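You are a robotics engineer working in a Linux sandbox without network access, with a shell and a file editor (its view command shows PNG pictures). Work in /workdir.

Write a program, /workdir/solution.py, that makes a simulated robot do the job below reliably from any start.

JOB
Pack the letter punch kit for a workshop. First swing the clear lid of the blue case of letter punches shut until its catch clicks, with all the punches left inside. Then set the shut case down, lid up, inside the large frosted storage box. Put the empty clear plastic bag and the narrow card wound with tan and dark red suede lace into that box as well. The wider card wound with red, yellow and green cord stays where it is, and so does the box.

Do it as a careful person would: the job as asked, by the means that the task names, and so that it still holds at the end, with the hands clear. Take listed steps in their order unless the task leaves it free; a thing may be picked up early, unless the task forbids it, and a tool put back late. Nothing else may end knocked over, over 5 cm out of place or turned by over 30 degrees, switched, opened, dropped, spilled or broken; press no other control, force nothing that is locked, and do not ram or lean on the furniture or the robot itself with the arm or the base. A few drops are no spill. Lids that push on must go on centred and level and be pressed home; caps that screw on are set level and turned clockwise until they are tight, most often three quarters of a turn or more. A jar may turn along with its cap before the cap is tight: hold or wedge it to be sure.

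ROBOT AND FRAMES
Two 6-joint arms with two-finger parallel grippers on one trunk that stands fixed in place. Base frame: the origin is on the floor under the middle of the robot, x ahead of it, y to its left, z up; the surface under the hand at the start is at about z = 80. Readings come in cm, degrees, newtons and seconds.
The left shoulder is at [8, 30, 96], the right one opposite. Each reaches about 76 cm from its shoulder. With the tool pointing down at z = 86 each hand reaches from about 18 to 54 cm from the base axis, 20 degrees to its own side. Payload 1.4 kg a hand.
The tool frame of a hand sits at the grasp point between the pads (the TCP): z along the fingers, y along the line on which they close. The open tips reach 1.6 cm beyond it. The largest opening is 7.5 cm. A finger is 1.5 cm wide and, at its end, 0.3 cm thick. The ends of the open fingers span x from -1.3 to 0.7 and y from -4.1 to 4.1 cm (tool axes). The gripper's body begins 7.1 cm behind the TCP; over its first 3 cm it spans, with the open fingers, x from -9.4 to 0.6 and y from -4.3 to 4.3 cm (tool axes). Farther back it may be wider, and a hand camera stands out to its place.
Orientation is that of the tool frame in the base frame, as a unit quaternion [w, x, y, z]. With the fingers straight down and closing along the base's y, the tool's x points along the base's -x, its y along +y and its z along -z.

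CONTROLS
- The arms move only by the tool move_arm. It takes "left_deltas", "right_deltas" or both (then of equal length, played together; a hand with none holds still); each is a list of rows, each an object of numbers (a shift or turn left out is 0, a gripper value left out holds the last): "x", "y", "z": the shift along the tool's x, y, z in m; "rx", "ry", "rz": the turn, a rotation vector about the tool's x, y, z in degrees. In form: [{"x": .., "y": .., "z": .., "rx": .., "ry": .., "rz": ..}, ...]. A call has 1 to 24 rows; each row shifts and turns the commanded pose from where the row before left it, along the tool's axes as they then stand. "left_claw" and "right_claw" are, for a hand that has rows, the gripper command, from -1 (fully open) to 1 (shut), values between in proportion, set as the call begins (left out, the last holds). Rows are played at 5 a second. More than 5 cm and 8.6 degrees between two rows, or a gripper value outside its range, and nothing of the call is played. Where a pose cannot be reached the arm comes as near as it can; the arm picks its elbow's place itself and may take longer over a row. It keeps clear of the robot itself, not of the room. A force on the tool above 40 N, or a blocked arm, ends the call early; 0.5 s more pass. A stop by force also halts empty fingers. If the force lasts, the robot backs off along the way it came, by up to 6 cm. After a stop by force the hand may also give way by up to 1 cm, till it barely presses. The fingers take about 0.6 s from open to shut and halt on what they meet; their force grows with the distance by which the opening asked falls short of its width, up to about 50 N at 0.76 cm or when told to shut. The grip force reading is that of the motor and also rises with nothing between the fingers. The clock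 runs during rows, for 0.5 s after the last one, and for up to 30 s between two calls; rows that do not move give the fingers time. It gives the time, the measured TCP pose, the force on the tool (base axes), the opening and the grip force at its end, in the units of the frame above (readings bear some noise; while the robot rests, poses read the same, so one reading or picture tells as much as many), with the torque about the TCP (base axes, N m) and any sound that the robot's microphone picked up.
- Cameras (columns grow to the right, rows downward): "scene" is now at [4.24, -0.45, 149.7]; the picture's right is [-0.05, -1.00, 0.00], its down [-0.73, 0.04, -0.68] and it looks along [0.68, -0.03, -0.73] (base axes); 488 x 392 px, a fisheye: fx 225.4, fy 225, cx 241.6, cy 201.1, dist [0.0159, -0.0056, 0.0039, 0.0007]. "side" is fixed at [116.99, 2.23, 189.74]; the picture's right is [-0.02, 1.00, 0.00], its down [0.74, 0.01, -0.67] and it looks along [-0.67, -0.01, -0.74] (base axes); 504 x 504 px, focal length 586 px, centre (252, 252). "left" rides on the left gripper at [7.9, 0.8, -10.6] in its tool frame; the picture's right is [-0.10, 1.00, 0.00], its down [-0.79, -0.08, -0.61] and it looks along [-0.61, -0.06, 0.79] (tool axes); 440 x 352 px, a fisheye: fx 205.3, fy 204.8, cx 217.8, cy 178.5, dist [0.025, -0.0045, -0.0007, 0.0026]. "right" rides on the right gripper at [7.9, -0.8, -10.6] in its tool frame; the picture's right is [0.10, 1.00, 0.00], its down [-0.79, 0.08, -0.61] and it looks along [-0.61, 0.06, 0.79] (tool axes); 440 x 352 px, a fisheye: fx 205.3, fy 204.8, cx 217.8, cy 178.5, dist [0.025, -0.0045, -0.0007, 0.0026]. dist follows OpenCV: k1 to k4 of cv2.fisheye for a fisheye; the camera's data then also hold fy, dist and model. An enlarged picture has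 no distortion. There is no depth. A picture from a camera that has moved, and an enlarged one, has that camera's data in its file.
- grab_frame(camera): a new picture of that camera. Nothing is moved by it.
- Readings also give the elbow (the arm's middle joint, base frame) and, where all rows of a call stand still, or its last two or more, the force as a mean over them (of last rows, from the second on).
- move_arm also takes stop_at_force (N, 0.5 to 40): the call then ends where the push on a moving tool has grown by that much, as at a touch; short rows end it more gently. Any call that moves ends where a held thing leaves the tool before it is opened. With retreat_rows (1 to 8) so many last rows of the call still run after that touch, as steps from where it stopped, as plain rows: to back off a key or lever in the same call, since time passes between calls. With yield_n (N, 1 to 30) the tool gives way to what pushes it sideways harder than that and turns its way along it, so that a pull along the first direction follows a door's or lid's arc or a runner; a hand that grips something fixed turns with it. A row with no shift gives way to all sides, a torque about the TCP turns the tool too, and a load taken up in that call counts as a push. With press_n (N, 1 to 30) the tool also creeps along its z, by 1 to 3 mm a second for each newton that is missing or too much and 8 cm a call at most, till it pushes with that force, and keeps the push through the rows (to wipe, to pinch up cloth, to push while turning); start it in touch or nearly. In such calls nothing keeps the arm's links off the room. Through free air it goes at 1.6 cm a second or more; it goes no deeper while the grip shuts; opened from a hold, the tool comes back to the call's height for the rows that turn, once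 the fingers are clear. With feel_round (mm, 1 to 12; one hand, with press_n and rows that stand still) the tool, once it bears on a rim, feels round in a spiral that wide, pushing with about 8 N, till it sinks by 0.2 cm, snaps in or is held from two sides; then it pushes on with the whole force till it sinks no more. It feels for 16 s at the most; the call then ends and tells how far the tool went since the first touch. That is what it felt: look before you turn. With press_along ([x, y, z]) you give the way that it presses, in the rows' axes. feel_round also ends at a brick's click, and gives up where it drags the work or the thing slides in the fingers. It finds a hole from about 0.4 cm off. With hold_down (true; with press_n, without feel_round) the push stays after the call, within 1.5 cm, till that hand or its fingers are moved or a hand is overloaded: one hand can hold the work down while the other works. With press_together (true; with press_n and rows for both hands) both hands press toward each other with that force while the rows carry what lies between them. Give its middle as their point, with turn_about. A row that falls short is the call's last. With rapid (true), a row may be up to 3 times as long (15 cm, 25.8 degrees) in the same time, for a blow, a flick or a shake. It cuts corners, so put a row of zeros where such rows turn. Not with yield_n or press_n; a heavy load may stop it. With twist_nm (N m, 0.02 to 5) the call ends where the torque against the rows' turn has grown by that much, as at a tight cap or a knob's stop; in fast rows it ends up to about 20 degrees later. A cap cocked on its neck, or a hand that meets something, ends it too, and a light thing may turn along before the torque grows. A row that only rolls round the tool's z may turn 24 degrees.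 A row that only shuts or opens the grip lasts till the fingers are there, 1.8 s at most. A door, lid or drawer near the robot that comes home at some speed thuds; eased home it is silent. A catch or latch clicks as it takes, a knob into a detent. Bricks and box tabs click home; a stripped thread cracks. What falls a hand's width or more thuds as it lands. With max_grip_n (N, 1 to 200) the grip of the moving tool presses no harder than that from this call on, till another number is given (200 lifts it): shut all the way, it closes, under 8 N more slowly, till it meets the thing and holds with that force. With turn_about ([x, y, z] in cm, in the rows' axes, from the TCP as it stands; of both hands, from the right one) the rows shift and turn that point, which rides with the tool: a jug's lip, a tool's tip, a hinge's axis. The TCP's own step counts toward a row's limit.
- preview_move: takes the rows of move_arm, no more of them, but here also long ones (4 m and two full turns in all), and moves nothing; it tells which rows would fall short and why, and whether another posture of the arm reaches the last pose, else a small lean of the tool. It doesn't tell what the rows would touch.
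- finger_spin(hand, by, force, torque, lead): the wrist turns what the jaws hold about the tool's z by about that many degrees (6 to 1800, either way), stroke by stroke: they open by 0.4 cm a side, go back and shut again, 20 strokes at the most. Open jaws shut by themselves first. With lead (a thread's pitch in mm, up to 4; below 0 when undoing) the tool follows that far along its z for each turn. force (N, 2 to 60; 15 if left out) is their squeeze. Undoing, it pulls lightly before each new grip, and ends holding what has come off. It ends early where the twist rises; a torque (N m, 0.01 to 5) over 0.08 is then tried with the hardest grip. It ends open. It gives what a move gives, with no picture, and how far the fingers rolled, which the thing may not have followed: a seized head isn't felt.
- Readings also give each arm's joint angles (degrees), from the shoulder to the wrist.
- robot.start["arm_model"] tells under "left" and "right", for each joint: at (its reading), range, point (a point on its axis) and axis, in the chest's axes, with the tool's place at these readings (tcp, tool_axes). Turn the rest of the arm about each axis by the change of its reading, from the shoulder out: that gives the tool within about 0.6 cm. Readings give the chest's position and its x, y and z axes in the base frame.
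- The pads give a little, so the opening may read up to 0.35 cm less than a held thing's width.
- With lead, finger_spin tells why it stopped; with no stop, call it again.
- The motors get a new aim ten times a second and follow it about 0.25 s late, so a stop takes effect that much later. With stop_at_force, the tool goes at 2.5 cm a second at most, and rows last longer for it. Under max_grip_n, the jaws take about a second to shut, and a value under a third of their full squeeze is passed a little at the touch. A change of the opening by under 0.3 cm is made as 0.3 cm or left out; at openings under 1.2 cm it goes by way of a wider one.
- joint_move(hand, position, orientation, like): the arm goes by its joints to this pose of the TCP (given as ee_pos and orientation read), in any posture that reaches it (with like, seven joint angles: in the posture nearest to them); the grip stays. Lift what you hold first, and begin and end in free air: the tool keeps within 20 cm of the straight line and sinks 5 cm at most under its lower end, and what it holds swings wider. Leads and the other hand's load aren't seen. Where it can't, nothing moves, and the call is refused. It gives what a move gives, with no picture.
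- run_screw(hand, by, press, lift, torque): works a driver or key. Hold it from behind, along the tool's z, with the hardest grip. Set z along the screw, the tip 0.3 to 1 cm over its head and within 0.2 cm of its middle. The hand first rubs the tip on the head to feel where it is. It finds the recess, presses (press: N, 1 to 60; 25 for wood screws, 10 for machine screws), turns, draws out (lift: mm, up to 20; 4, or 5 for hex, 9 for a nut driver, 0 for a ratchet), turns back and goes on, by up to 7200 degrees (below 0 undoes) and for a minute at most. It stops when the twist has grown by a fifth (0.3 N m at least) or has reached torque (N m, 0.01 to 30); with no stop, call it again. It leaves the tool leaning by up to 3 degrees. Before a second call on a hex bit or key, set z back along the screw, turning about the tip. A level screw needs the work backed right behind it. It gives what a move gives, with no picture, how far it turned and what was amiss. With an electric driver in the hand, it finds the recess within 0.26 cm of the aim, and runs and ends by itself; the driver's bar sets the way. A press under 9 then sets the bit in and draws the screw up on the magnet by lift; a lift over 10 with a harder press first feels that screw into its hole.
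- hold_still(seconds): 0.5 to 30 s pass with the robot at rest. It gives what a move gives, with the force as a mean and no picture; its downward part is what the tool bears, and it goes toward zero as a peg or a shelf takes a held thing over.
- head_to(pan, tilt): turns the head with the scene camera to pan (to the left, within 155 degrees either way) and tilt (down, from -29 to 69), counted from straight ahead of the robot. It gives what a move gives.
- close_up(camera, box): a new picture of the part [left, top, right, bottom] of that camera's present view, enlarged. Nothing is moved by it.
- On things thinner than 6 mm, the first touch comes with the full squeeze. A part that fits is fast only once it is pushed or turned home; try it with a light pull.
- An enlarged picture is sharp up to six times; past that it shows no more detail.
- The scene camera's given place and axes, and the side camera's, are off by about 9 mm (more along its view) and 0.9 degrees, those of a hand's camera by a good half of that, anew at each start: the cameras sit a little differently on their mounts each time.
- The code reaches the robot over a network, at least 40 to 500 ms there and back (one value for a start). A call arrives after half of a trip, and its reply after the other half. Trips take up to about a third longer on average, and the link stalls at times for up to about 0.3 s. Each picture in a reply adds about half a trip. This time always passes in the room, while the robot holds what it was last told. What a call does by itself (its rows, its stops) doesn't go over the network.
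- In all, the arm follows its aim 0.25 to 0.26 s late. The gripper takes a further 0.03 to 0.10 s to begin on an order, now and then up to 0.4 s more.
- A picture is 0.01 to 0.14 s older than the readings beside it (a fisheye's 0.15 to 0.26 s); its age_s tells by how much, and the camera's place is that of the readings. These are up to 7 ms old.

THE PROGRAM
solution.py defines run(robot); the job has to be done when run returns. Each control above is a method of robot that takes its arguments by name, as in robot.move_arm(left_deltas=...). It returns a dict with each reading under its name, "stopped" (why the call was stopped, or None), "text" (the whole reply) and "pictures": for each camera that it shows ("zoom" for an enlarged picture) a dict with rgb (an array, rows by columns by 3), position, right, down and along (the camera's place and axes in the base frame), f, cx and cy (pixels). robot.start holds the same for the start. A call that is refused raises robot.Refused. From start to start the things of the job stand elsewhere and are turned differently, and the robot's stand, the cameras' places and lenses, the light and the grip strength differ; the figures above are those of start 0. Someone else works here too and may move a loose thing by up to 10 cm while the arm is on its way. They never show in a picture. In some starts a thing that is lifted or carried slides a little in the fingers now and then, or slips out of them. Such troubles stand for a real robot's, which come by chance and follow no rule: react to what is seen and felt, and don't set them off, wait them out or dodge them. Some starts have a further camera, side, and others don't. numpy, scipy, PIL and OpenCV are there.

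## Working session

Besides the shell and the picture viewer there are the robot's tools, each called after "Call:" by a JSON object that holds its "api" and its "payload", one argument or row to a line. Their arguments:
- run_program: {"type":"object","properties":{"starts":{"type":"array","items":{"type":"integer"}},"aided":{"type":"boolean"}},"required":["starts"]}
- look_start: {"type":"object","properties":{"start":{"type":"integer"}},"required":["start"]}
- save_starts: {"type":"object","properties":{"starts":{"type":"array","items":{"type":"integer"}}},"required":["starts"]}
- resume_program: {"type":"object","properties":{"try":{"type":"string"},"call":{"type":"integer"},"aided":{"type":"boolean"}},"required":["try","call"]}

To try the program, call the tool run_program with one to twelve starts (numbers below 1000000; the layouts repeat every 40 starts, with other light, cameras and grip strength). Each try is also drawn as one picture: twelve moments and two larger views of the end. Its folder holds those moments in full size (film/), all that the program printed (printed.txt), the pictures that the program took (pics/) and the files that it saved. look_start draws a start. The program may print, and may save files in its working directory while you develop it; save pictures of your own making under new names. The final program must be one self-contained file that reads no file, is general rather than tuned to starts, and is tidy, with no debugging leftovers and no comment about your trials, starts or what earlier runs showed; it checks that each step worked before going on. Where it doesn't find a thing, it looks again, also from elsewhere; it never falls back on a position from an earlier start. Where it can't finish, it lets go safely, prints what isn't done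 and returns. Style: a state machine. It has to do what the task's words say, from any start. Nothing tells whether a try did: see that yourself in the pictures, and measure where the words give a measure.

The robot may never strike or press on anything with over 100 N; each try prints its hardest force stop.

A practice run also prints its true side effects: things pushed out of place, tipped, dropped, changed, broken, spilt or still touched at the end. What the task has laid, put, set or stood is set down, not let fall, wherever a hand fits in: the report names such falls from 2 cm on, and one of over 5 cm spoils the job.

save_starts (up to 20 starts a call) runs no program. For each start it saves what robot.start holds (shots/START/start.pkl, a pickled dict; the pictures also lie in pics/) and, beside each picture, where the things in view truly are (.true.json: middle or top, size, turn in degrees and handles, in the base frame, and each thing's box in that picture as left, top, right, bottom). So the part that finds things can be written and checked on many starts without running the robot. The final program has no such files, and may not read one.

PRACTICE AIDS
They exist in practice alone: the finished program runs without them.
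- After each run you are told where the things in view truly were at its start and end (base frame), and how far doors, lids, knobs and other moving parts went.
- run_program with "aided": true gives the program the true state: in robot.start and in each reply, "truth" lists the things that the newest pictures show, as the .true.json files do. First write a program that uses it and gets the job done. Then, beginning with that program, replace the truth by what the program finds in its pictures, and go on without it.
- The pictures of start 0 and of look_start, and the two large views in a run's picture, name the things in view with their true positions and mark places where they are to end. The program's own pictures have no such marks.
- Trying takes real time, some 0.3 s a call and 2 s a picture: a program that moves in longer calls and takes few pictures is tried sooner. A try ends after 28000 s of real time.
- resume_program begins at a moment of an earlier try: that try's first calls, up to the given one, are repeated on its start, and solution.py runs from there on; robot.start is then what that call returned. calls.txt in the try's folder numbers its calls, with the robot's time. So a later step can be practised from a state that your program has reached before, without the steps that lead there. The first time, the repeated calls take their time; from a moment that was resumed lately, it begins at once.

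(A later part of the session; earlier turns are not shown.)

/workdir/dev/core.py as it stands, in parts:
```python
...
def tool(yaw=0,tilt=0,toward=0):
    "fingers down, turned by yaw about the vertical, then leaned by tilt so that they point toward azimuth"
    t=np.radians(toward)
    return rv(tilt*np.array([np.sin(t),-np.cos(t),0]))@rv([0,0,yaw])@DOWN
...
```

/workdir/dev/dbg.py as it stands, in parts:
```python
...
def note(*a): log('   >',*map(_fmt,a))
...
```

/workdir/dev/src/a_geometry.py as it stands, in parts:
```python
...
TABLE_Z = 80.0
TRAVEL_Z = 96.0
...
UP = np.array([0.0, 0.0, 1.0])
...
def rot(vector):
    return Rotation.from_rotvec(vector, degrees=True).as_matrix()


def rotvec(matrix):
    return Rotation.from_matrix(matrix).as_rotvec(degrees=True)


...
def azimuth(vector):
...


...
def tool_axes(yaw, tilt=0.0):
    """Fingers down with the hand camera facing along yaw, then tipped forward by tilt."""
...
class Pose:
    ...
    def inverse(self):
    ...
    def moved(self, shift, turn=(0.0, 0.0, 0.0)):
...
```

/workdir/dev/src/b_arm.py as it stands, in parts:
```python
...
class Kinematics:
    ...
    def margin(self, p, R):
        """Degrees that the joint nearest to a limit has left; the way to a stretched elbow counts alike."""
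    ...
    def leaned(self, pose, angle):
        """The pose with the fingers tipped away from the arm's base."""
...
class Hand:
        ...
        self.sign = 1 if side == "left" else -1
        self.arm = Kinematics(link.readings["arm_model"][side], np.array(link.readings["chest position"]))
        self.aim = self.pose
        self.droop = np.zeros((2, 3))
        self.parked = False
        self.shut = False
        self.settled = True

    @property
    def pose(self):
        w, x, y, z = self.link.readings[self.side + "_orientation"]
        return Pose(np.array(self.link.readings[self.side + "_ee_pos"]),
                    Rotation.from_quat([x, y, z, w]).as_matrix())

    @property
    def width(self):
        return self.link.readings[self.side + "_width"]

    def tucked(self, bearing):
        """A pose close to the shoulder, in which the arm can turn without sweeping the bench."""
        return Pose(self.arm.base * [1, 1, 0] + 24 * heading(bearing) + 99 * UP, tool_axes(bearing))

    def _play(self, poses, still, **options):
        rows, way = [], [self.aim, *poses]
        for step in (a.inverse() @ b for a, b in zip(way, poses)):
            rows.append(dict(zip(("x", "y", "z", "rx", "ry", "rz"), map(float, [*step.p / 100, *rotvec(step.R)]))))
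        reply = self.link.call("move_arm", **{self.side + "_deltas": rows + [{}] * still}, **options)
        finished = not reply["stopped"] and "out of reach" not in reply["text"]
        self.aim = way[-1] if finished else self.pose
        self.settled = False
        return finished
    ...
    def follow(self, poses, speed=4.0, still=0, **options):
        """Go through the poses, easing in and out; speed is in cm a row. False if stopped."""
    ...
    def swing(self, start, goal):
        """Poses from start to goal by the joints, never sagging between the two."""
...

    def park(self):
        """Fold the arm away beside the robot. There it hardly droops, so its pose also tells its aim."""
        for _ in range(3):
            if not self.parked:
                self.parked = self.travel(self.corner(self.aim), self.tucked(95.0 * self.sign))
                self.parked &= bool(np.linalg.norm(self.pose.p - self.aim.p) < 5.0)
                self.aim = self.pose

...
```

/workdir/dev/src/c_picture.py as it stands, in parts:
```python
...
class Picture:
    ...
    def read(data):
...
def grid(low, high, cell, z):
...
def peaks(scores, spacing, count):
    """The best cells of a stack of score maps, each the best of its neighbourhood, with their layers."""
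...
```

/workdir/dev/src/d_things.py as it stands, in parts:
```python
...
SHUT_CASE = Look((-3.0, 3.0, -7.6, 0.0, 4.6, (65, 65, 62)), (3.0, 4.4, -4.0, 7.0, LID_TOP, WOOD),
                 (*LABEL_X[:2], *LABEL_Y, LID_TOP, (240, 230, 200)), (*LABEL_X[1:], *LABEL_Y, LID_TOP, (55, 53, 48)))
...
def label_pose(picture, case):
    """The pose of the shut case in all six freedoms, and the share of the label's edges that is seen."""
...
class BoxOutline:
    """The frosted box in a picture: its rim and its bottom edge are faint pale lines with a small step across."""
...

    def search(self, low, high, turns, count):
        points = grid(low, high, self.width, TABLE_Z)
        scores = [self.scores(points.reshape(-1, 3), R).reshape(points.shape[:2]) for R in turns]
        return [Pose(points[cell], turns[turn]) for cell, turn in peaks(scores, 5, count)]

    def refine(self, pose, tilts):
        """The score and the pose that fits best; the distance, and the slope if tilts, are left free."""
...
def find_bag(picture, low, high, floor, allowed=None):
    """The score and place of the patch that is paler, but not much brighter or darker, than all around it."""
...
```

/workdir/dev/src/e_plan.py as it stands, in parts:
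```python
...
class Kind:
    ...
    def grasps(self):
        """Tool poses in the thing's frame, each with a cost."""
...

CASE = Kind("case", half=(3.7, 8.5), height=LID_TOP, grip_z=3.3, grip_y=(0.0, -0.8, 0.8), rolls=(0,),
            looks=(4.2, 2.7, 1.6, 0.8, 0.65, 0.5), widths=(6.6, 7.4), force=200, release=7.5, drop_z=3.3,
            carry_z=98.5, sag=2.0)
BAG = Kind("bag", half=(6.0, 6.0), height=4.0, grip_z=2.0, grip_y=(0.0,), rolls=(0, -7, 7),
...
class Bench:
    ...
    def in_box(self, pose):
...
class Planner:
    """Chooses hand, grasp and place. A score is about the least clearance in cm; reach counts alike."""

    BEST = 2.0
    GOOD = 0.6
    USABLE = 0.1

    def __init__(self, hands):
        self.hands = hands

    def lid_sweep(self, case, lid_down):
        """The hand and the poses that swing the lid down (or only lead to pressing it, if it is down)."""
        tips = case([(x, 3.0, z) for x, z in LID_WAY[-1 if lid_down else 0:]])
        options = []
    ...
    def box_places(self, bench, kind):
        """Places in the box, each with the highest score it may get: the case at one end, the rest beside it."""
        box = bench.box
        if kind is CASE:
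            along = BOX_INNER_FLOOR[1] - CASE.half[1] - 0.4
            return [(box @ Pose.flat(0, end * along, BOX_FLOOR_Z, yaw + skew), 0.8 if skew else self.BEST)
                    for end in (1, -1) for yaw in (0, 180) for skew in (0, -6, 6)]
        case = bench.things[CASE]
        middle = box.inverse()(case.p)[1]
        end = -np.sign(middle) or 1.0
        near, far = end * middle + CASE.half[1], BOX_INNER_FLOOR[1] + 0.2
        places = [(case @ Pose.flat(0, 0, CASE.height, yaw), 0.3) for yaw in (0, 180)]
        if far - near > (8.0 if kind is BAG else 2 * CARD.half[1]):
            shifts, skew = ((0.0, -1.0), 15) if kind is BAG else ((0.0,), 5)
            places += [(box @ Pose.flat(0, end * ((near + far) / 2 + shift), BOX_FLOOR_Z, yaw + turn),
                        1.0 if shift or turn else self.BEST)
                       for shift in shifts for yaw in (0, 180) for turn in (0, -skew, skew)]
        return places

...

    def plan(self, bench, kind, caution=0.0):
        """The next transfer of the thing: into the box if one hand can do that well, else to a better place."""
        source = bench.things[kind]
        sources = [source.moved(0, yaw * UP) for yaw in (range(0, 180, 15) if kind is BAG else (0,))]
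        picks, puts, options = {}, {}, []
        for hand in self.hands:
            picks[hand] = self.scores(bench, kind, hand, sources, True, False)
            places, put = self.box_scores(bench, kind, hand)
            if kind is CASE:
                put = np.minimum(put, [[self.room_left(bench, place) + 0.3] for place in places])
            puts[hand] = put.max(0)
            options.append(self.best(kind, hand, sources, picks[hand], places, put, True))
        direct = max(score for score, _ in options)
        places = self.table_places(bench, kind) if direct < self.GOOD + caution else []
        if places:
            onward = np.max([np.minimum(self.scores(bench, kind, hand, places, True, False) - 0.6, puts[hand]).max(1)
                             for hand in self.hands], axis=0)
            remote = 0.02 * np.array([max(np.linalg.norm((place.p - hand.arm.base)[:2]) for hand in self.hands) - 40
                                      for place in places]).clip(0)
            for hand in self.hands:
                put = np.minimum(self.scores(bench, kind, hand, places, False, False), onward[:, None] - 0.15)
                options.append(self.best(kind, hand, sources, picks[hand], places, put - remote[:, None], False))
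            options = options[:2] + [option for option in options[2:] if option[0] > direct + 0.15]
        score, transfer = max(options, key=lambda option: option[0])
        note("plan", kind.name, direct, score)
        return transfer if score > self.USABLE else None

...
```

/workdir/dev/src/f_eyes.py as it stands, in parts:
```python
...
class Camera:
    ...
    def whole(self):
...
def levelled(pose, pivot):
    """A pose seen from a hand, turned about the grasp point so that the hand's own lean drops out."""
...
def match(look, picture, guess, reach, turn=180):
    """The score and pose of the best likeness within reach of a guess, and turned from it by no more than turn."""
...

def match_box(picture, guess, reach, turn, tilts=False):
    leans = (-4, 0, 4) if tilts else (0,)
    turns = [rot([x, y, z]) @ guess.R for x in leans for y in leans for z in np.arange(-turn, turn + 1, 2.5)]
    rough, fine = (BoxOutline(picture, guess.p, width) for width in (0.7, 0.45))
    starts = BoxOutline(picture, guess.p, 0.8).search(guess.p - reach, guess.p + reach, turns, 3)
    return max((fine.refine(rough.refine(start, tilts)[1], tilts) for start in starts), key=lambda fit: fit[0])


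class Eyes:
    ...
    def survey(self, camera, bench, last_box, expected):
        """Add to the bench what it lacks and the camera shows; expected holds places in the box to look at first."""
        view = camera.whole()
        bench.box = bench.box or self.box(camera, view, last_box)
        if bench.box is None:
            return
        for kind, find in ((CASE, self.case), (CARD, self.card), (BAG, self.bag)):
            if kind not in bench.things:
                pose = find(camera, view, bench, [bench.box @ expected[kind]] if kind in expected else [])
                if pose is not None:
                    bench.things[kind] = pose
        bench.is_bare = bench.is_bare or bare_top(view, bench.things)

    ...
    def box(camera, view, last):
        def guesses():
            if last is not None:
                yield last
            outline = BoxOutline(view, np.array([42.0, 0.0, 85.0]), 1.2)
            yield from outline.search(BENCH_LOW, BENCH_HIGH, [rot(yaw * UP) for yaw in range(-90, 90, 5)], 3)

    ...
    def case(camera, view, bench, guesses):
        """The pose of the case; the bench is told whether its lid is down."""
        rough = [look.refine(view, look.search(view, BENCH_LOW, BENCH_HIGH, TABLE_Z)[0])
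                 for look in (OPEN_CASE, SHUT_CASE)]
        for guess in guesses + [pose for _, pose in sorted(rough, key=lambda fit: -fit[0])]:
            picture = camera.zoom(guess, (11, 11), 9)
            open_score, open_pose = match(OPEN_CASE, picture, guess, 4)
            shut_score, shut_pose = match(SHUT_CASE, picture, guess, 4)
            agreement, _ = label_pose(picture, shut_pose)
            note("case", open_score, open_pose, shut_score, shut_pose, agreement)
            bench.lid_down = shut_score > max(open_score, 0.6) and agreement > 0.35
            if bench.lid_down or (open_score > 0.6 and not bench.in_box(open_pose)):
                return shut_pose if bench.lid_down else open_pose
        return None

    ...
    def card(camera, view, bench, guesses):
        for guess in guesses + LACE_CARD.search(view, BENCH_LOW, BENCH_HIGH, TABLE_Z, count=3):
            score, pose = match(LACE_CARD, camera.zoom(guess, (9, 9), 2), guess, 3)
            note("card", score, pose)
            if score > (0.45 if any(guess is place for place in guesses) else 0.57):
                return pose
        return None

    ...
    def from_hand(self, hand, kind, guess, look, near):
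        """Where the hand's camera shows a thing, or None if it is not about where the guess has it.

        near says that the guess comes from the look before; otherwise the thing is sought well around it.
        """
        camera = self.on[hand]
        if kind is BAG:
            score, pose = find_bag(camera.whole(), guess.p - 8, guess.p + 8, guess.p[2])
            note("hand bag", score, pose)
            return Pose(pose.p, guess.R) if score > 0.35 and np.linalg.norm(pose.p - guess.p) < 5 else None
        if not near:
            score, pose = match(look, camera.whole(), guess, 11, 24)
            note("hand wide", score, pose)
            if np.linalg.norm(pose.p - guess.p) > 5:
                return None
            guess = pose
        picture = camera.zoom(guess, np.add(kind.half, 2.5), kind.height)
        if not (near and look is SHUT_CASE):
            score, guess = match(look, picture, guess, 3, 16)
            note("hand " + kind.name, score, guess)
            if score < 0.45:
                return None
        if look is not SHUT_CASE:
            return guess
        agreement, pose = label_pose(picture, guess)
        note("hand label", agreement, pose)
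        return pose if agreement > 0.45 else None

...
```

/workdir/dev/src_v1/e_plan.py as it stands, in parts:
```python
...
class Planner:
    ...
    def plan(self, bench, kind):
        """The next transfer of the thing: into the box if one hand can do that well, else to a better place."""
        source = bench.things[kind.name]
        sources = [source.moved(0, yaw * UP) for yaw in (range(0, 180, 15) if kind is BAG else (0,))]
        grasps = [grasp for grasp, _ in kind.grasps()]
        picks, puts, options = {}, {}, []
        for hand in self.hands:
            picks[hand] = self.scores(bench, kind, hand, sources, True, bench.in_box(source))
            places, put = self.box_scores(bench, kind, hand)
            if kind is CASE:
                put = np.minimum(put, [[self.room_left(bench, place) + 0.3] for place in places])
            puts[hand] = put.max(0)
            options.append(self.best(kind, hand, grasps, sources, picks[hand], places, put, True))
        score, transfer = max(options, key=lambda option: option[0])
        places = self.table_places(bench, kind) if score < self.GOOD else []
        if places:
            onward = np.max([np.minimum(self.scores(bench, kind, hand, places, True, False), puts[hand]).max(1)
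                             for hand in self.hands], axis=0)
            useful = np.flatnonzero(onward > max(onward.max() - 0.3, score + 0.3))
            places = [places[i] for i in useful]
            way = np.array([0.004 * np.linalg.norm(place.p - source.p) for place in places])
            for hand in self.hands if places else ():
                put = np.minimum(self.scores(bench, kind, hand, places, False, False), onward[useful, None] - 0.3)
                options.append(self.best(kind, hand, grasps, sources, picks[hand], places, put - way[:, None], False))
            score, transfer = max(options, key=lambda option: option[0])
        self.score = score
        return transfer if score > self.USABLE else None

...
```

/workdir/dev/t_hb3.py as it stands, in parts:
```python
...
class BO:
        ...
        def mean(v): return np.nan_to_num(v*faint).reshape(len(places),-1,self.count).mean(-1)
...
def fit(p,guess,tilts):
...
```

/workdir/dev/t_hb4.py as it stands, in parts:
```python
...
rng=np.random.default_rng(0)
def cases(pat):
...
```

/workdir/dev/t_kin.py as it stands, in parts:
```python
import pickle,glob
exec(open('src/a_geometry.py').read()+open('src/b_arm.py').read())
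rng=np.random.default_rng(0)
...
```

View /workdir/start0/pics/000_side.png

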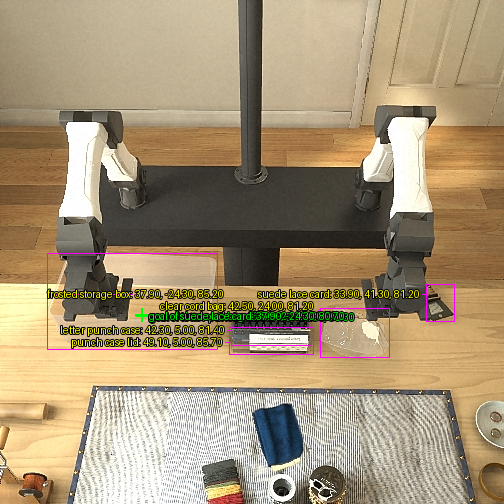

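```bash
cd /workdir; ls runs | tr '\n' ' '; echo; for d in runs/01[45]_*; do echo -n "$(basename $d): "; grep -E "== APPROACH|set down" $d/log.txt | awk '/APPROACH/{k=$3} /set down/{sub(/.*set down/,""); printf "%s%s ", k, $0}'; echo; done; echo; grep -h "> held" runs/01[45]_*/log.txt | awk '{print $3,$4,$5,$6,$7}' | tr -d '<>' | awk '{if ($4<-0.6||$4>0.6||$3>0.6||$3<-0.6) print}' | head -30; cat dev/t_hb4.py
```

```text
003_start0 004_start0 005_start0 006_start0 007_start0 008_start14 008_start23 008_start3 009_start0 010_start1 010_start10 010_start11 010_start13 010_start14 010_start2 010_start21 010_start22 010_start23 010_start3 010_start4 010_start6 011_start0 012_start1 012_start10 012_start11 012_start13 012_start14 012_start21 012_start3 012_start6 013_start10 013_start13 013_start14 013_start3 014_start3 015_start14 015_start3 015_start45 015_start47 015_start48 015_start49 015_start52 015_start55 015_start57 015_start58 015_start63 015_start78 
014_start3: 
015_start14: case [ 0.49 -0.24  0.12] case [ 0.22  0.01 -0.07] bag [-0.15  0.22  0.2 ] card [ 0.1  -0.03 -0.11] card [ 0.54  0.36 -0.43] 
015_start3: case [ 0.76 -1.07  0.53] bag [ 0.07 -0.13  0.1 ] card [-0.07  0.02  0.06] card [ 0.26 -0.09 -1.08] 
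015_start45: case [-0.05  0.01 -0.11] case [0.06 0.18 1.23] bag [ 0.05 -0.   -0.06] bag [0.05 0.15 0.08] 
015_start47: case [ 0.25 -0.06 -0.1 ] case [0.75 0.55 0.19] bag [ 0.03 -0.06 -0.01] bag [ 0.06 -0.03  0.15] card [ 0.06 -0.08  0.61] card [ 0.34 -0.13 -0.79] 
015_start48: case [0.23 0.26 0.51] bag [ 0.03  0.06 -0.01] card [ 0.11 -0.09  0.24] card [-0.18  0.58 -0.01] 
015_start49: case [ 0.36 -0.36 -0.14] bag [-0.07  0.02  0.13] bag [ 0.01 -0.04  0.04] card [ 0.08 -0.13  0.13] card [ 0.61  0.43 -0.22] 
015_start52: case [ 0.01 -0.01 -0.08] bag [ 0.02 -0.06 -0.25] bag [ 0.14 -0.04  0.21] card [ 0.17 -0.18  0.33] card [ 0.12  0.21 -0.13] 
015_start55: case [0.1  0.09 0.05] bag [0.06 0.   0.19] bag [0.04 0.05 0.17] card [ 0.03 -0.11  0.4 ] card [ 0.18 -0.03  0.35] 
015_start57: 
015_start58: case [ 0.08 -0.3   0.95] bag [-0.02 -0.04  0.05] card [ 0.13 -0.04  0.59] card [ 0.32 -0.12  0.56] 
015_start63: case [ 0.   -0.04 -0.2 ] case [0.27 0.58 0.23] bag [-0.01  0.    0.15] bag [-0.08 -0.03  0.13] card [ 0.1  -0.03  0.37] card [ 0.52 -0.07 -0.42] 
015_start78: case [ 0.32 -0.18 -0.3 ] bag [ 0.   -0.03  0.09] bag [ 0.04 -0.04  0.13] card [ 0.04 -0.   -0.52] card [0.94 0.59 0.03] 

0.33 -0.33 -0.80 0.01 y-2.1
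from load import *
import sys
rng=np.random.default_rng(0)
def cases(pat):
  for d in G(pat):
    L=open(d+'/log.txt').read().split('\n')
    for i,l in enumerate(L):
      if l.startswith('   > hand box'):
        n=int(L[i-1][1:L[i-1].index(']')]); p=H(glob.glob(f'{d}/p{n:03d}_*.pkl')[0]); T=truths(int(d.split('start')[1]))['frosted storage box']
        yield p,Pose.flat(*T['centre'][:2],80,wrap(T['yaw']+90,180)),l.split()[3]
if __name__=='__main__':
  for k,(p,T,s0) in enumerate(cases(sys.argv[1])):
    if k%2!=int(sys.argv[2]): continue
    o=[];t0=time.time()
    for j in range(3):
        g=T.moved(np.r_[rng.normal(0,1.2,2),0],rng.normal(0,1)*UP)
        s,q=match_box(p,g,4.5,7.5,True);q=levelled(q,p.tool.p);e=T.inverse()(q.p)
        o.append(f'{s:.2f} [{e[0]:.1f} {e[1]:.1f} {e[2]:.1f}]')
    print(p.name[4:],s0,'|',' '.join(o),f'{(time.time()-t0)/3:.1f}s',flush=True)grep: runs/014_start3/log.txt: No such file or directory
```

```bash
cd /workdir/dev; cp -r src src_v2; cat > sub.py <<'EOF'
def sub(f,a,b):
    f='/workdir/dev/src/'+f; s=open(f).read(); assert s.count(a)==1,(f,s.count(a),a); open(f,'w').write(s.replace(a,b))
EOF
cat > t_hb5.py <<'EOF'
from t_hb4 import *
def mb2(picture, guess, reach, turn, tilts=False):
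    score,pose=match_box(picture,guess,reach,turn,tilts)
    s0,p0=score,pose
    rough, fine = (BoxOutline(picture, guess.p, width) for width in (0.7, 0.45))
    for shift in (2*Y,-2*Y,X,-X):
        s,q=fine.refine(rough.refine(pose@Pose(shift),tilts)[1],tilts)
        if s>score: score,pose=s,q
    return s0,p0,score,pose
for k,(p,T,s0) in enumerate(cases(sys.argv[1])):
    if k%2!=int(sys.argv[2]): continue
    o=[];t0=time.time()
    for j in range(2):
        g=T.moved(np.r_[rng.normal(0,1.2,2),0],rng.normal(0,1)*UP)
        r=mb2(p,g,4.5,7.5,True)
        for s,q in (r[:2],r[2:]):
            q=levelled(q,p.tool.p);e=T.inverse()(q.p)
            o.append(f'{s:.2f} [{e[0]:.1f} {e[1]:.1f} {e[2]:.1f}]')
        o.append('|')
    print(p.name[9:],' '.join(o),f'{(time.time()-t0)/2:.1f}s',flush=True)
EOF
(OMP_NUM_THREADS=1 python3 t_hb5.py '015_*' 0 > /tmp/a0.txt 2>&1 & OMP_NUM_THREADS=1 python3 t_hb5.py '015_*' 1 > /tmp/a1.txt 2>&1; wait); cat /tmp/a0.txt /tmp/a1.txt | sort
```

```text
14/p090_right 0.80 [0.4 0.6 0.2] 0.80 [0.4 0.6 0.2] | 0.81 [0.4 0.6 0.2] 0.81 [0.4 0.6 0.2] | 1.1s
14/p146_left 0.59 [-1.8 -0.4 -0.4] 0.75 [-0.9 -0.5 0.5] | 0.72 [-0.8 -0.4 0.5] 0.75 [-0.8 -0.5 0.4] | 1.2s
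14/p221_right 0.64 [0.4 0.5 0.3] 0.64 [0.4 0.5 0.3] | 0.63 [0.3 0.6 0.3] 0.64 [0.4 0.5 0.2] | 1.1s
3/p040_right 0.75 [-0.7 -1.0 0.3] 0.76 [-0.6 -0.8 0.2] | 0.76 [-0.6 -0.8 0.2] 0.76 [-0.6 -0.8 0.2] | 1.2s
3/p113_right 0.68 [-0.6 -0.9 0.4] 0.68 [-0.5 -0.9 0.4] | 0.67 [-0.6 -1.4 0.5] 0.67 [-0.6 -1.4 0.5] | 1.2s
3/p195_right 0.65 [-0.5 -1.0 0.4] 0.65 [-0.5 -1.0 0.4] | 0.66 [-0.7 -1.3 0.5] 0.66 [-0.7 -1.3 0.5] | 1.3s
45/p091_right 0.75 [0.2 0.5 -0.0] 0.75 [0.2 0.5 -0.0] | 0.61 [0.3 1.1 -0.6] 0.61 [0.5 1.1 -0.6] | 1.2s
45/p180_right 0.81 [0.2 0.0 0.0] 0.81 [0.3 1.1 -0.1] | 0.81 [0.1 0.1 0.0] 0.81 [0.1 0.1 0.0] | 1.1s
47/p094_right 0.69 [0.2 0.5 0.0] 0.69 [0.2 0.5 0.0] | 0.82 [0.0 0.0 0.2] 0.82 [0.0 0.0 0.2] | 1.2s
47/p201_right 0.80 [0.2 0.8 0.3] 0.80 [0.2 0.8 0.3] | 0.79 [0.1 0.9 0.3] 0.79 [0.1 0.9 0.3] | 1.2s
47/p278_right 0.76 [0.2 0.8 0.3] 0.76 [0.2 0.8 0.3] | 0.76 [0.1 0.7 0.3] 0.76 [0.2 0.8 0.3] | 1.2s
48/p041_right 0.78 [-1.1 0.2 -0.2] 0.78 [-0.8 0.2 -0.2] | 0.78 [-0.8 0.2 -0.2] 0.78 [-0.8 0.2 -0.2] | 1.1s
48/p100_right 0.74 [-0.9 0.2 -0.3] 0.74 [-0.9 0.2 -0.3] | 0.74 [-0.9 0.1 -0.3] 0.74 [-0.9 0.2 -0.3] | 1.2s
48/p203_right 0.60 [-0.2 -0.6 -0.0] 0.60 [-0.2 -0.6 -0.0] | 0.60 [-0.3 -0.5 -0.0] 0.60 [-0.3 -0.5 -0.0] | 1.1s
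48/p231_right 0.63 [-0.1 -0.6 -0.1] 0.63 [-0.1 -0.6 -0.1] | 0.53 [-0.5 -2.6 -0.2] 0.63 [-0.2 -0.6 -0.1] | 1.1s
49/p040_right 0.83 [0.5 0.7 0.2] 0.83 [0.5 0.7 0.2] | 0.84 [0.8 0.6 0.5] 0.84 [0.8 0.6 0.5] | 1.1s
49/p135_right 0.80 [0.4 0.7 0.1] 0.80 [0.6 0.7 0.3] | 0.80 [0.5 0.7 0.1] 0.80 [0.5 0.7 0.1] | 1.1s
49/p212_right 0.79 [0.6 0.7 0.3] 0.79 [0.6 0.7 0.3] | 0.79 [0.6 0.7 0.3] 0.79 [0.6 0.7 0.3] | 1.1s
52/p040_right 0.85 [0.6 0.4 0.1] 0.85 [0.6 0.4 0.1] | 0.85 [0.4 0.7 -0.1] 0.86 [0.7 0.7 0.1] | 1.2s
52/p158_right 0.86 [-0.2 0.0 -0.1] 0.86 [-0.2 0.0 -0.1] | 0.85 [0.0 0.1 -0.2] 0.86 [-0.3 0.0 -0.1] | 1.1s
52/p177_right 0.80 [0.6 0.3 0.1] 0.80 [0.6 0.3 0.1] | 0.80 [0.6 0.3 0.1] 0.82 [0.7 0.5 0.1] | 1.2s
52/p278_right 0.67 [-2.5 -0.1 1.0] 0.68 [-2.5 -0.1 1.0] | 0.72 [0.6 1.4 0.1] 0.83 [0.7 0.4 0.1] | 1.1s
55/p040_right 0.68 [0.5 0.2 -0.2] 0.81 [1.3 0.0 0.2] | 0.78 [1.4 0.2 0.2] 0.81 [1.2 0.0 0.3] | 1.1s
55/p131_right 0.80 [1.0 0.1 0.4] 0.80 [1.0 0.1 0.4] | 0.80 [1.1 0.1 0.3] 0.81 [1.3 0.1 0.3] | 1.1s
55/p206_right 0.76 [0.1 -0.0 0.0] 0.76 [0.2 -0.0 0.1] | 0.77 [1.5 0.2 0.2] 0.77 [1.5 0.2 0.2] | 1.0s
57/p129_right 0.85 [-0.5 -0.1 0.2] 0.88 [0.1 -0.1 -0.0] | 0.88 [0.0 -0.1 0.0] 0.88 [0.0 -0.1 0.0] | 1.1s
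58/p041_right 0.72 [0.2 0.5 -0.5] 0.72 [0.2 0.5 -0.5] | 0.72 [0.1 0.5 -0.3] 0.72 [0.1 0.5 -0.3] | 0.8s
58/p096_right 0.77 [0.2 0.5 -0.1] 0.77 [0.2 0.5 -0.1] | 0.73 [0.5 -0.9 0.3] 0.77 [0.2 0.5 -0.0] | 0.8s
58/p172_right 0.71 [0.1 -0.8 0.0] 0.74 [0.3 0.6 0.1] | 0.71 [0.1 -0.8 0.2] 0.73 [0.0 0.6 -0.1] | 1.1s
63/p093_right 0.74 [0.2 -0.0 -0.0] 0.74 [0.2 -0.0 -0.0] | 0.68 [0.2 1.0 -0.1] 0.69 [0.2 1.0 -0.1] | 0.9s
63/p184_right 0.64 [-0.2 0.4 -0.1] 0.65 [0.0 0.4 0.2] | 0.65 [-0.1 0.5 0.2] 0.66 [-0.0 0.2 0.2] | 1.2s
63/p215_right 0.66 [-0.1 0.2 0.1] 0.66 [-0.1 0.2 0.1] | 0.65 [0.0 -0.1 0.2] 0.66 [0.1 0.2 0.2] | 1.1s
63/p292_right 0.63 [-0.1 0.4 -0.1] 0.66 [-0.0 0.3 0.2] | 0.66 [-0.0 0.4 0.2] 0.66 [-0.0 0.4 0.2] | 1.1s
78/p041_right 0.95 [0.2 -0.3 0.1] 0.95 [0.1 -0.3 0.1] | 0.96 [-0.1 -0.3 0.1] 0.96 [-0.1 -0.3 0.1] | 1.1s
78/p086_right 0.81 [-0.1 0.2 0.2] 0.81 [-0.1 0.4 0.2] | 0.81 [-0.1 0.2 0.2] 0.81 [-0.0 0.3 0.3] | 1.1s
78/p182_right 0.94 [-0.1 -0.3 0.1] 0.95 [0.1 -0.3 0.3] | 0.94 [0.1 -0.3 0.1] 0.94 [-0.1 -0.3 0.1] | 1.1s
78/p307_right 0.88 [-0.1 -0.3 0.0] 0.90 [0.2 -0.2 0.5] | 0.89 [0.1 -0.2 0.3] 0.89 [0.1 -0.2 0.4] | 1.0s
```

```bash
cd /workdir/dev; cat > t_hb6.py <<'EOF'
from t_hb4 import *
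def search(self, low, high, turns, count, spacing):
    points = grid(low, high, self.width, TABLE_Z)
    scores = [self.scores(points.reshape(-1, 3), R).reshape(points.shape[:2]) for R in turns]
    return [Pose(points[cell], turns[turn]) for cell, turn in peaks(scores, spacing, count)]
def vA(picture, guess, reach, turn, tilts): return match_box(picture,guess,reach,turn,tilts)
def vB(picture, guess, reach, turn, tilts):
    leans = (-4, 0, 4)
    turns = [rot([x, y, z]) @ guess.R for x in leans for y in leans for z in np.arange(-turn, turn + 1, 2.5)]
    rough, fine = (BoxOutline(picture, guess.p, width) for width in (0.7, 0.45))
    starts = search(BoxOutline(picture, guess.p, 0.8),guess.p - reach, guess.p + reach, turns, 12, 1)
    return max((fine.refine(rough.refine(start, tilts)[1], tilts) for start in starts), key=lambda fit: fit[0])
def vC(picture, guess, reach, turn, tilts):
    leans = (-4, 0, 4)
    rough, fine = (BoxOutline(picture, guess.p, width) for width in (0.7, 0.45))
    o=BoxOutline(picture, guess.p, 0.8)
    starts = [s for x in leans for y in leans for s in search(o,guess.p - reach, guess.p + reach, [rot([x, y, z]) @ guess.R for z in np.arange(-turn, turn + 1, 2.5)], 2, 3)]
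    return max((fine.refine(rough.refine(start, tilts)[1], tilts) for start in starts), key=lambda fit: fit[0])
def vD(picture, guess, reach, turn, tilts):
    leans = (-4, 0, 4)
    fine = BoxOutline(picture, guess.p, 0.45)
    o=BoxOutline(picture, guess.p, 0.6)
    starts = [s for x in leans for y in leans for s in search(o,guess.p - reach, guess.p + reach, [rot([x, y, z]) @ guess.R for z in np.arange(-turn, turn + 1, 2.5)], 2, 3)]
    return max((fine.refine(o.refine(start, tilts)[1], tilts) for start in starts), key=lambda fit: fit[0])
V=[vA,vB,vC,vD];out=[]
for k,(p,T,s0) in enumerate(cases(sys.argv[1])):
    if k%2!=int(sys.argv[2]): continue
    for j in range(3):
        g=T.moved(np.r_[rng.normal(0,1.2,2),0],rng.normal(0,1)*UP)
        for vi,v in enumerate(V):
            t0=time.time();s,q=v(p,g,4.5,7.5,True);q=levelled(q,p.tool.p);out.append((p.name,vi,s,T.inverse()(q.p),time.time()-t0))
pickle.dump(out,open(f'/tmp/hb{sys.argv[2]}.pkl','wb'))
EOF
(OMP_NUM_THREADS=1 python3 t_hb6.py '015_*' 0 & OMP_NUM_THREADS=1 python3 t_hb6.py '015_*' 1; wait); cat > t_hb6r.py <<'EOF'
import pickle,numpy as np
o=pickle.load(open('/tmp/hb0.pkl','rb'))+pickle.load(open('/tmp/hb1.pkl','rb'))
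best={}
for n,v,s,e,t in o:
    if n not in best or s>best[n][0]: best[n]=(s,e)
for vi in sorted({r[1] for r in o}):
    R=[(best[n][0]-s,np.linalg.norm((e-best[n][1])[:2]),t) for n,v,s,e,t in o if v==vi];R=np.array(R)
    print(vi,len(R),'score gap>0.04:',(R[:,0]>0.04).sum(),'err>0.7:',(R[:,1]>0.7).sum(),'err>1.2:',(R[:,1]>1.2).sum(),'max',R[:,1].max().round(1),'t',R[:,2].mean().round(1))
EOF
python3 t_hb6r.py
```

```text
0 111 score gap>0.04: 20 err>0.7: 19 err>1.2: 11 max 2.5 t 0.8
1 111 score gap>0.04: 1 err>0.7: 4 err>1.2: 2 max 1.3 t 1.7
2 111 score gap>0.04: 2 err>0.7: 5 err>1.2: 3 max 1.6 t 2.3
3 111 score gap>0.04: 1 err>0.7: 4 err>1.2: 1 max 1.3 t 4.0
```

```bash
cd /workdir/dev; cat > ed1.py <<'EOF'
from sub import sub
# box fit
sub('d_things.py','def search(self, low, high, turns, count):','def search(self, low, high, turns, spacing, count):')
sub('d_things.py','peaks(scores, 5, count)]','peaks(scores, spacing, count)]')
sub('f_eyes.py','guess.p + reach, turns, 3)','guess.p + reach, turns, 1, 12)')
sub('f_eyes.py','range(-90, 90, 5)], 3)','range(-90, 90, 5)], 5, 3)')
# case both ways round; expected places in the base frame
sub('f_eyes.py','''def match_box(picture''','''def match_shut_case(picture, guess):
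    """The score, the share of its label's edges and the pose; the guess may be the wrong way round."""
    fits = []
    for turn, bonus in ((0, 0.1), (180, 0.0)):
        score, pose = match(SHUT_CASE, picture, guess.moved(0.0, turn * UP), 4, 88)
        agreement, _ = label_pose(picture, pose)
        fits.append((score + 0.5 * agreement + bonus, (score, agreement, pose)))
    return max(fits, key=lambda fit: fit[0])[1]


def match_box(picture''')
sub('f_eyes.py','''            shut_score, shut_pose = match(SHUT_CASE, picture, guess, 4)
            agreement, _ = label_pose(picture, shut_pose)
''','''            shut_score, agreement, shut_pose = match_shut_case(picture, guess)
''')
sub('f_eyes.py','''expected holds places in the box to look at first."""''','''expected holds the places to look at first."""''')
sub('f_eyes.py','''[bench.box @ expected[kind]] if kind in expected else [])''','''[expected[kind]] if kind in expected else [])''')
sub('f_eyes.py','''            if score > (0.45 if any(guess is place for place in guesses) else 0.57):''',
'''            if score > (0.45 if bench.in_box(pose) and any(guess is place for place in guesses) else 0.57):''')
sub('f_eyes.py','''            score, pose = find_bag(camera.whole(), guess.p - 8, guess.p + 8, guess.p[2])
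            note("hand bag", score, pose)
            return Pose(pose.p, guess.R) if score > 0.35 and np.linalg.norm(pose.p - guess.p) < 5 else None''',
'''            score, pose = find_bag(camera.whole(), guess.p - 5, guess.p + 5, guess.p[2])
            note("hand bag", score, pose)
            return Pose(pose.p, guess.R) if score > 0.35 and np.linalg.norm(pose.p - guess.p) < 5 else None''')
# hand
sub('b_arm.py','''    def tucked(self, bearing):''','''    @property
    def loaded(self):
        return self.shut and self.width > 0.05

    def overlook(self, point, R):
        """A pose at travelling height, facing as R does, with the fingers aimed at a point as steeply as can be."""
        down = Pose(point, tool_axes(azimuth(np.cross(R[:, 1], UP))))
        options = []
        for lean in range(-30, 60, 3):
            R = self.arm.leaned(down, lean).R
            pose = Pose(point + R[:, 2] * (TRAVEL_Z - point[2]) / R[2, 2], R)
            options.append((min(self.arm.margin(pose.p, R), 6.0) - 0.03 * abs(lean), pose))
        return max(options, key=lambda option: option[0])[1]

    def tucked(self, bearing):''')
sub('b_arm.py','''    def park(self):''','''    def come_down(self, goal, speed):
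        """Go on at the present height till over the goal, and from there straight down to it."""
        column = self.column(goal, self.aim.p[2])
        return self.follow(self.swing(self.aim, column[-1]) + column[-2::-1] + [goal], speed=speed, still=1)

    def park(self):''')
# planner
sub('e_plan.py','grip_z=3.3, grip_y=(0.0, -0.8, 0.8)','grip_z=2.6, grip_y=(0.0, -0.8, 0.8)')
sub('e_plan.py','drop_z=3.3,\n            carry_z=98.5','drop_z=2.6,\n            carry_z=98.0')
sub('e_plan.py','USABLE = 0.1','USABLE = -0.2')
sub('e_plan.py','''        self.hands = hands

    def lid_sweep''','''        self.hands = hands
        self.failed = []  # transfers whose way of grasping did not work

    def lid_sweep''')
sub('e_plan.py','CASE.half[1] - 0.4\n','CASE.half[1] - 0.2\n')
sub('e_plan.py','CASE.height, yaw), 0.3)','CASE.height, yaw), 0.45)')
sub('e_plan.py','''    def plan(self, bench, kind, caution=0.0):''','''    def distrust(self, kind, hand):
        """A cost for each grasp, which grows once grasps like it have failed twice."""
        failed = [transfer.grasp.R for transfer in self.failed if transfer.kind is kind and transfer.hand is hand]
        return np.array([0.4 * max(sum(np.linalg.norm(rotvec(grasp.R @ R.T)) < 12 for R in failed) - 1, 0)
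                         for grasp, _ in kind.grasps()])

    def plan(self, bench, kind):''')
sub('e_plan.py','''sources, True, False)
            places, put''','''sources, True, bench.in_box(source))
            picks[hand] -= self.distrust(kind, hand)
            places, put''')
sub('e_plan.py','if direct < self.GOOD + caution else []','if direct < self.GOOD and not bench.in_box(source) else []')
EOF
python3 ed1.py; OMP_NUM_THREADS=1 python3 t_plan.py 1 $(seq 0 19) > /tmp/p0.txt 2>&1 & cd /workdir/dev; sleep 1; OMP_NUM_THREADS=1 python3 t_plan.py 1 $(seq 20 25) $(seq 27 39) > /tmp/p1.txt 2>&1; wait; cat /tmp/p0.txt /tmp/p1.txt | sed -E 's/ v-?[0-9]+\/-?[0-9]+//g'
```

```text
0 cas:L15~(40,3,90) 1.1 | cas:R20>- 1.6| bag:L15~(37,3,90) 1.1 | bag:R30>+ 1.9| car:L15~(37,3,-105) 1.1 | car:R-5>+ 1.2 10s
1 cas:L15~(40,3,90) 1.1 | cas:R25>+ 1.5| bag:L15~(37,3,90) 1.1 | bag:R30>- 1.9| car:L15~(37,3,-105) 1.1 | car:R25>- 1.3 9s
2 cas:R25>+ 1.5| bag:L15~(37,0,90) 1.2 | bag:R5>- 1.9| car:L15~(37,0,-135) 1.1 | car:R25>- 1.5 10s
3 cas:R20>- 1.6| bag:R25>+ 1.0| car:L15~(34,0,0) 1.1 | car:R-0>+ 1.6 13s
4 cas:L15~(34,6,0) 1.1 | cas:R20>+ 1.6| bag:L15~(37,3,90) 1.1 | bag:R30>- 1.9| car:L-0~(37,0,-75) 1.1 | car:R20>- 1.6 9s
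5 cas:L15~(40,0,90) 1.1 | cas:R20>+ 1.6| bag:L15~(37,0,90) 1.1 | bag:R30>- 1.9| car:L15~(37,0,-135) 1.1 | car:R20>- 1.6 10s
6 cas:R20>+ 1.6| bag:R35>- 1.0| car:L15~(34,0,0) 1.2 | car:R25>- 1.6 13s
7 cas:L25~(40,6,105) 1.0 | cas:R25>- 1.5| bag:L15~(37,6,90) 1.0 | bag:R30>+ 1.9| car:L15~(37,6,-60) 1.0 | car:R20>+ 1.6 8s
8 cas:R5>+ 1.5| bag:R35>- 1.0| car:L15~(31,0,150) 1.2 | car:R-5>- 1.5 9s
9 cas:R20>- 1.6| bag:L15~(34,0,120) 1.2 | bag:R5>+ 1.9| car:L-5~(31,0,-90) 1.2 | car:R-0>+ 1.6 10s
10 cas:R35>- 1.4| bag:L15~(43,0,165) 1.0 | bag:R25>+ 1.5| car:L15~(40,0,0) 1.1 | car:R20>+ 1.5 10s
11 cas:R10>+ 0.8| bag:R35>- 1.0| car:L25~(40,0,0) 1.0 | car:R-0>- 1.6 8s
12 cas:R10>- 0.8| bag:L15~(37,0,90) 1.2 | bag:R5>+ 1.9| car:L15~(34,0,180) 1.1 | car:R-0>+ 1.5 10s
13 cas:R20>+ 0.6| bag:L15~(34,6,75) 1.0 | bag:R30>- 1.9| car:L35~(34,6,60) 1.0 | car:R-0>- 1.6 6s
14 cas:L15~(40,9,105) 0.9 | cas:R30>+ 1.5| bag:L15~(37,9,90) 1.0 | bag:R30>- 1.9| car:L15~(37,9,-45) 1.0 | car:R20>- 1.6 7s
15 cas:R5>+ 1.5| bag:R35>- 1.0| car:L15~(31,0,-90) 1.2 | car:R-0>- 1.6 9s
16 cas:L20~(40,3,90) 1.1 | cas:R20>+ 1.6| bag:L15~(37,3,90) 1.1 | bag:R5>- 1.9| car:L15~(37,3,-90) 1.0 | car:R20>- 1.5 8s
17 cas:L35~(40,3,0) 1.1 | cas:R20>+ 1.6| bag:L15~(43,0,75) 1.0 | bag:R30>- 1.9| car:L15~(43,0,-60) 1.0 | car:R20>- 1.6 9s
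18 cas:R5>+ 1.5| bag:R35>- 1.0| car:L15~(31,0,-30) 1.2 | car:R-0>- 1.6 10s
19 cas:R30>- 1.5| bag:L15~(37,0,90) 1.1 | bag:R30>+ 1.9| car:L15~(37,0,30) 1.1 | car:R20>+ 1.6 11s
20 cas:R20>- 1.6| bag:R35>+ 1.0| car:L15~(40,0,0) 1.1 | car:R20>+ 1.6 12s
21 cas:R40>+ 1.4| bag:L15~(43,0,75) 1.0 | bag:R30>- 1.8| car:L15~(40,-3,-165) 1.0 | car:R-0>- 1.4 9s
22 cas:R20>- 1.6| bag:R-5>+ 1.1| car:L15~(37,0,-150) 1.1 | car:R-0>+ 1.6 14s
23 cas:L15~(40,9,105) 0.9 | cas:R30>+ 1.5| bag:L15~(37,9,90) 1.0 | bag:R30>- 1.9| car:L20~(37,12,-45) 0.9 | car:R25>- 1.3 7s
24 cas:R30>+ 1.5| bag:L15~(37,0,90) 1.2 | bag:R5>- 1.9| car:L15~(34,0,0) 1.1 | car:R-0>- 1.6 10s
25 cas:R35>+ 1.4| bag:L15~(37,0,90) 1.2 | bag:R30>- 1.9| car:L20~(34,0,0) 1.1 | car:R-5>- 1.6 9s
27 cas:R30>+ 1.5| bag:L15~(37,0,90) 1.2 | bag:R5>- 1.9| car:L15~(34,0,0) 1.1 | car:R-0>- 1.6 10s
28 cas:R20>- 1.6| bag:R5>+ 1.3| car:L15~(34,0,0) 1.1 | car:R-0>+ 1.6 13s
29 cas:R20>+ 1.6| bag:L15~(37,0,0) 1.1 | bag:R30>- 1.9| car:L15~(34,0,0) 1.2 | car:R20>- 1.5 14s
30 cas:R35>- 1.4| bag:L15~(43,0,165) 1.0 | bag:R30>+ 1.9| car:L15~(40,0,0) 1.1 | car:R20>+ 1.6 9s
31 cas:R10>+ 1.0| bag:L15~(34,3,75) 1.2 | bag:R5>- 1.9| car:L15~(31,3,-90) 1.2 | car:R-0>- 1.6 7s
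32 cas:L40~(40,0,0) 1.1 | cas:R20>+ 1.6| bag:L15~(43,0,165) 1.0 | bag:R30>- 1.9| car:L15~(40,0,0) 1.1 | car:R20>- 1.6 9s
33 cas:R25>- 1.5| bag:L15~(34,0,120) 1.2 | bag:R5>+ 1.9| car:L15~(31,0,-90) 1.2 | car:R-0>+ 1.5 9s
34 cas:R25>- 1.5| bag:L15~(37,0,90) 1.2 | bag:R5>+ 1.9| car:L15~(34,0,0) 1.1 | car:R-0>+ 1.5 10s
35 cas:R5>+ 1.5| bag:R35>- 0.8| car:L15~(31,0,-90) 1.2 | car:R-0>- 1.6 8s
36 cas:R30>+ 1.5| bag:L15~(37,0,90) 1.2 | bag:R5>- 1.9| car:L15~(37,0,-105) 1.1 | car:R-0>- 1.6 9s
37 cas:L15~(40,3,90) 1.1 | cas:R25>- 1.5| bag:L15~(37,3,90) 1.1 | bag:R30>+ 1.9| car:L15~(37,3,-105) 1.0 | car:R25>+ 1.5 8s
38 cas:R35>+ 0.6| bag:L15~(43,0,75) 1.0 | bag:R30>- 1.9| car:L-5~(40,0,-15) 1.1 | car:R20>- 1.6 8s
39 cas:L15~(40,3,90) 1.1 | cas:R20>+ 1.6| bag:L15~(37,3,90) 1.1 | bag:R5>- 1.9| car:L15~(37,3,-105) 1.1 | car:R20>- 1.5 9s
```

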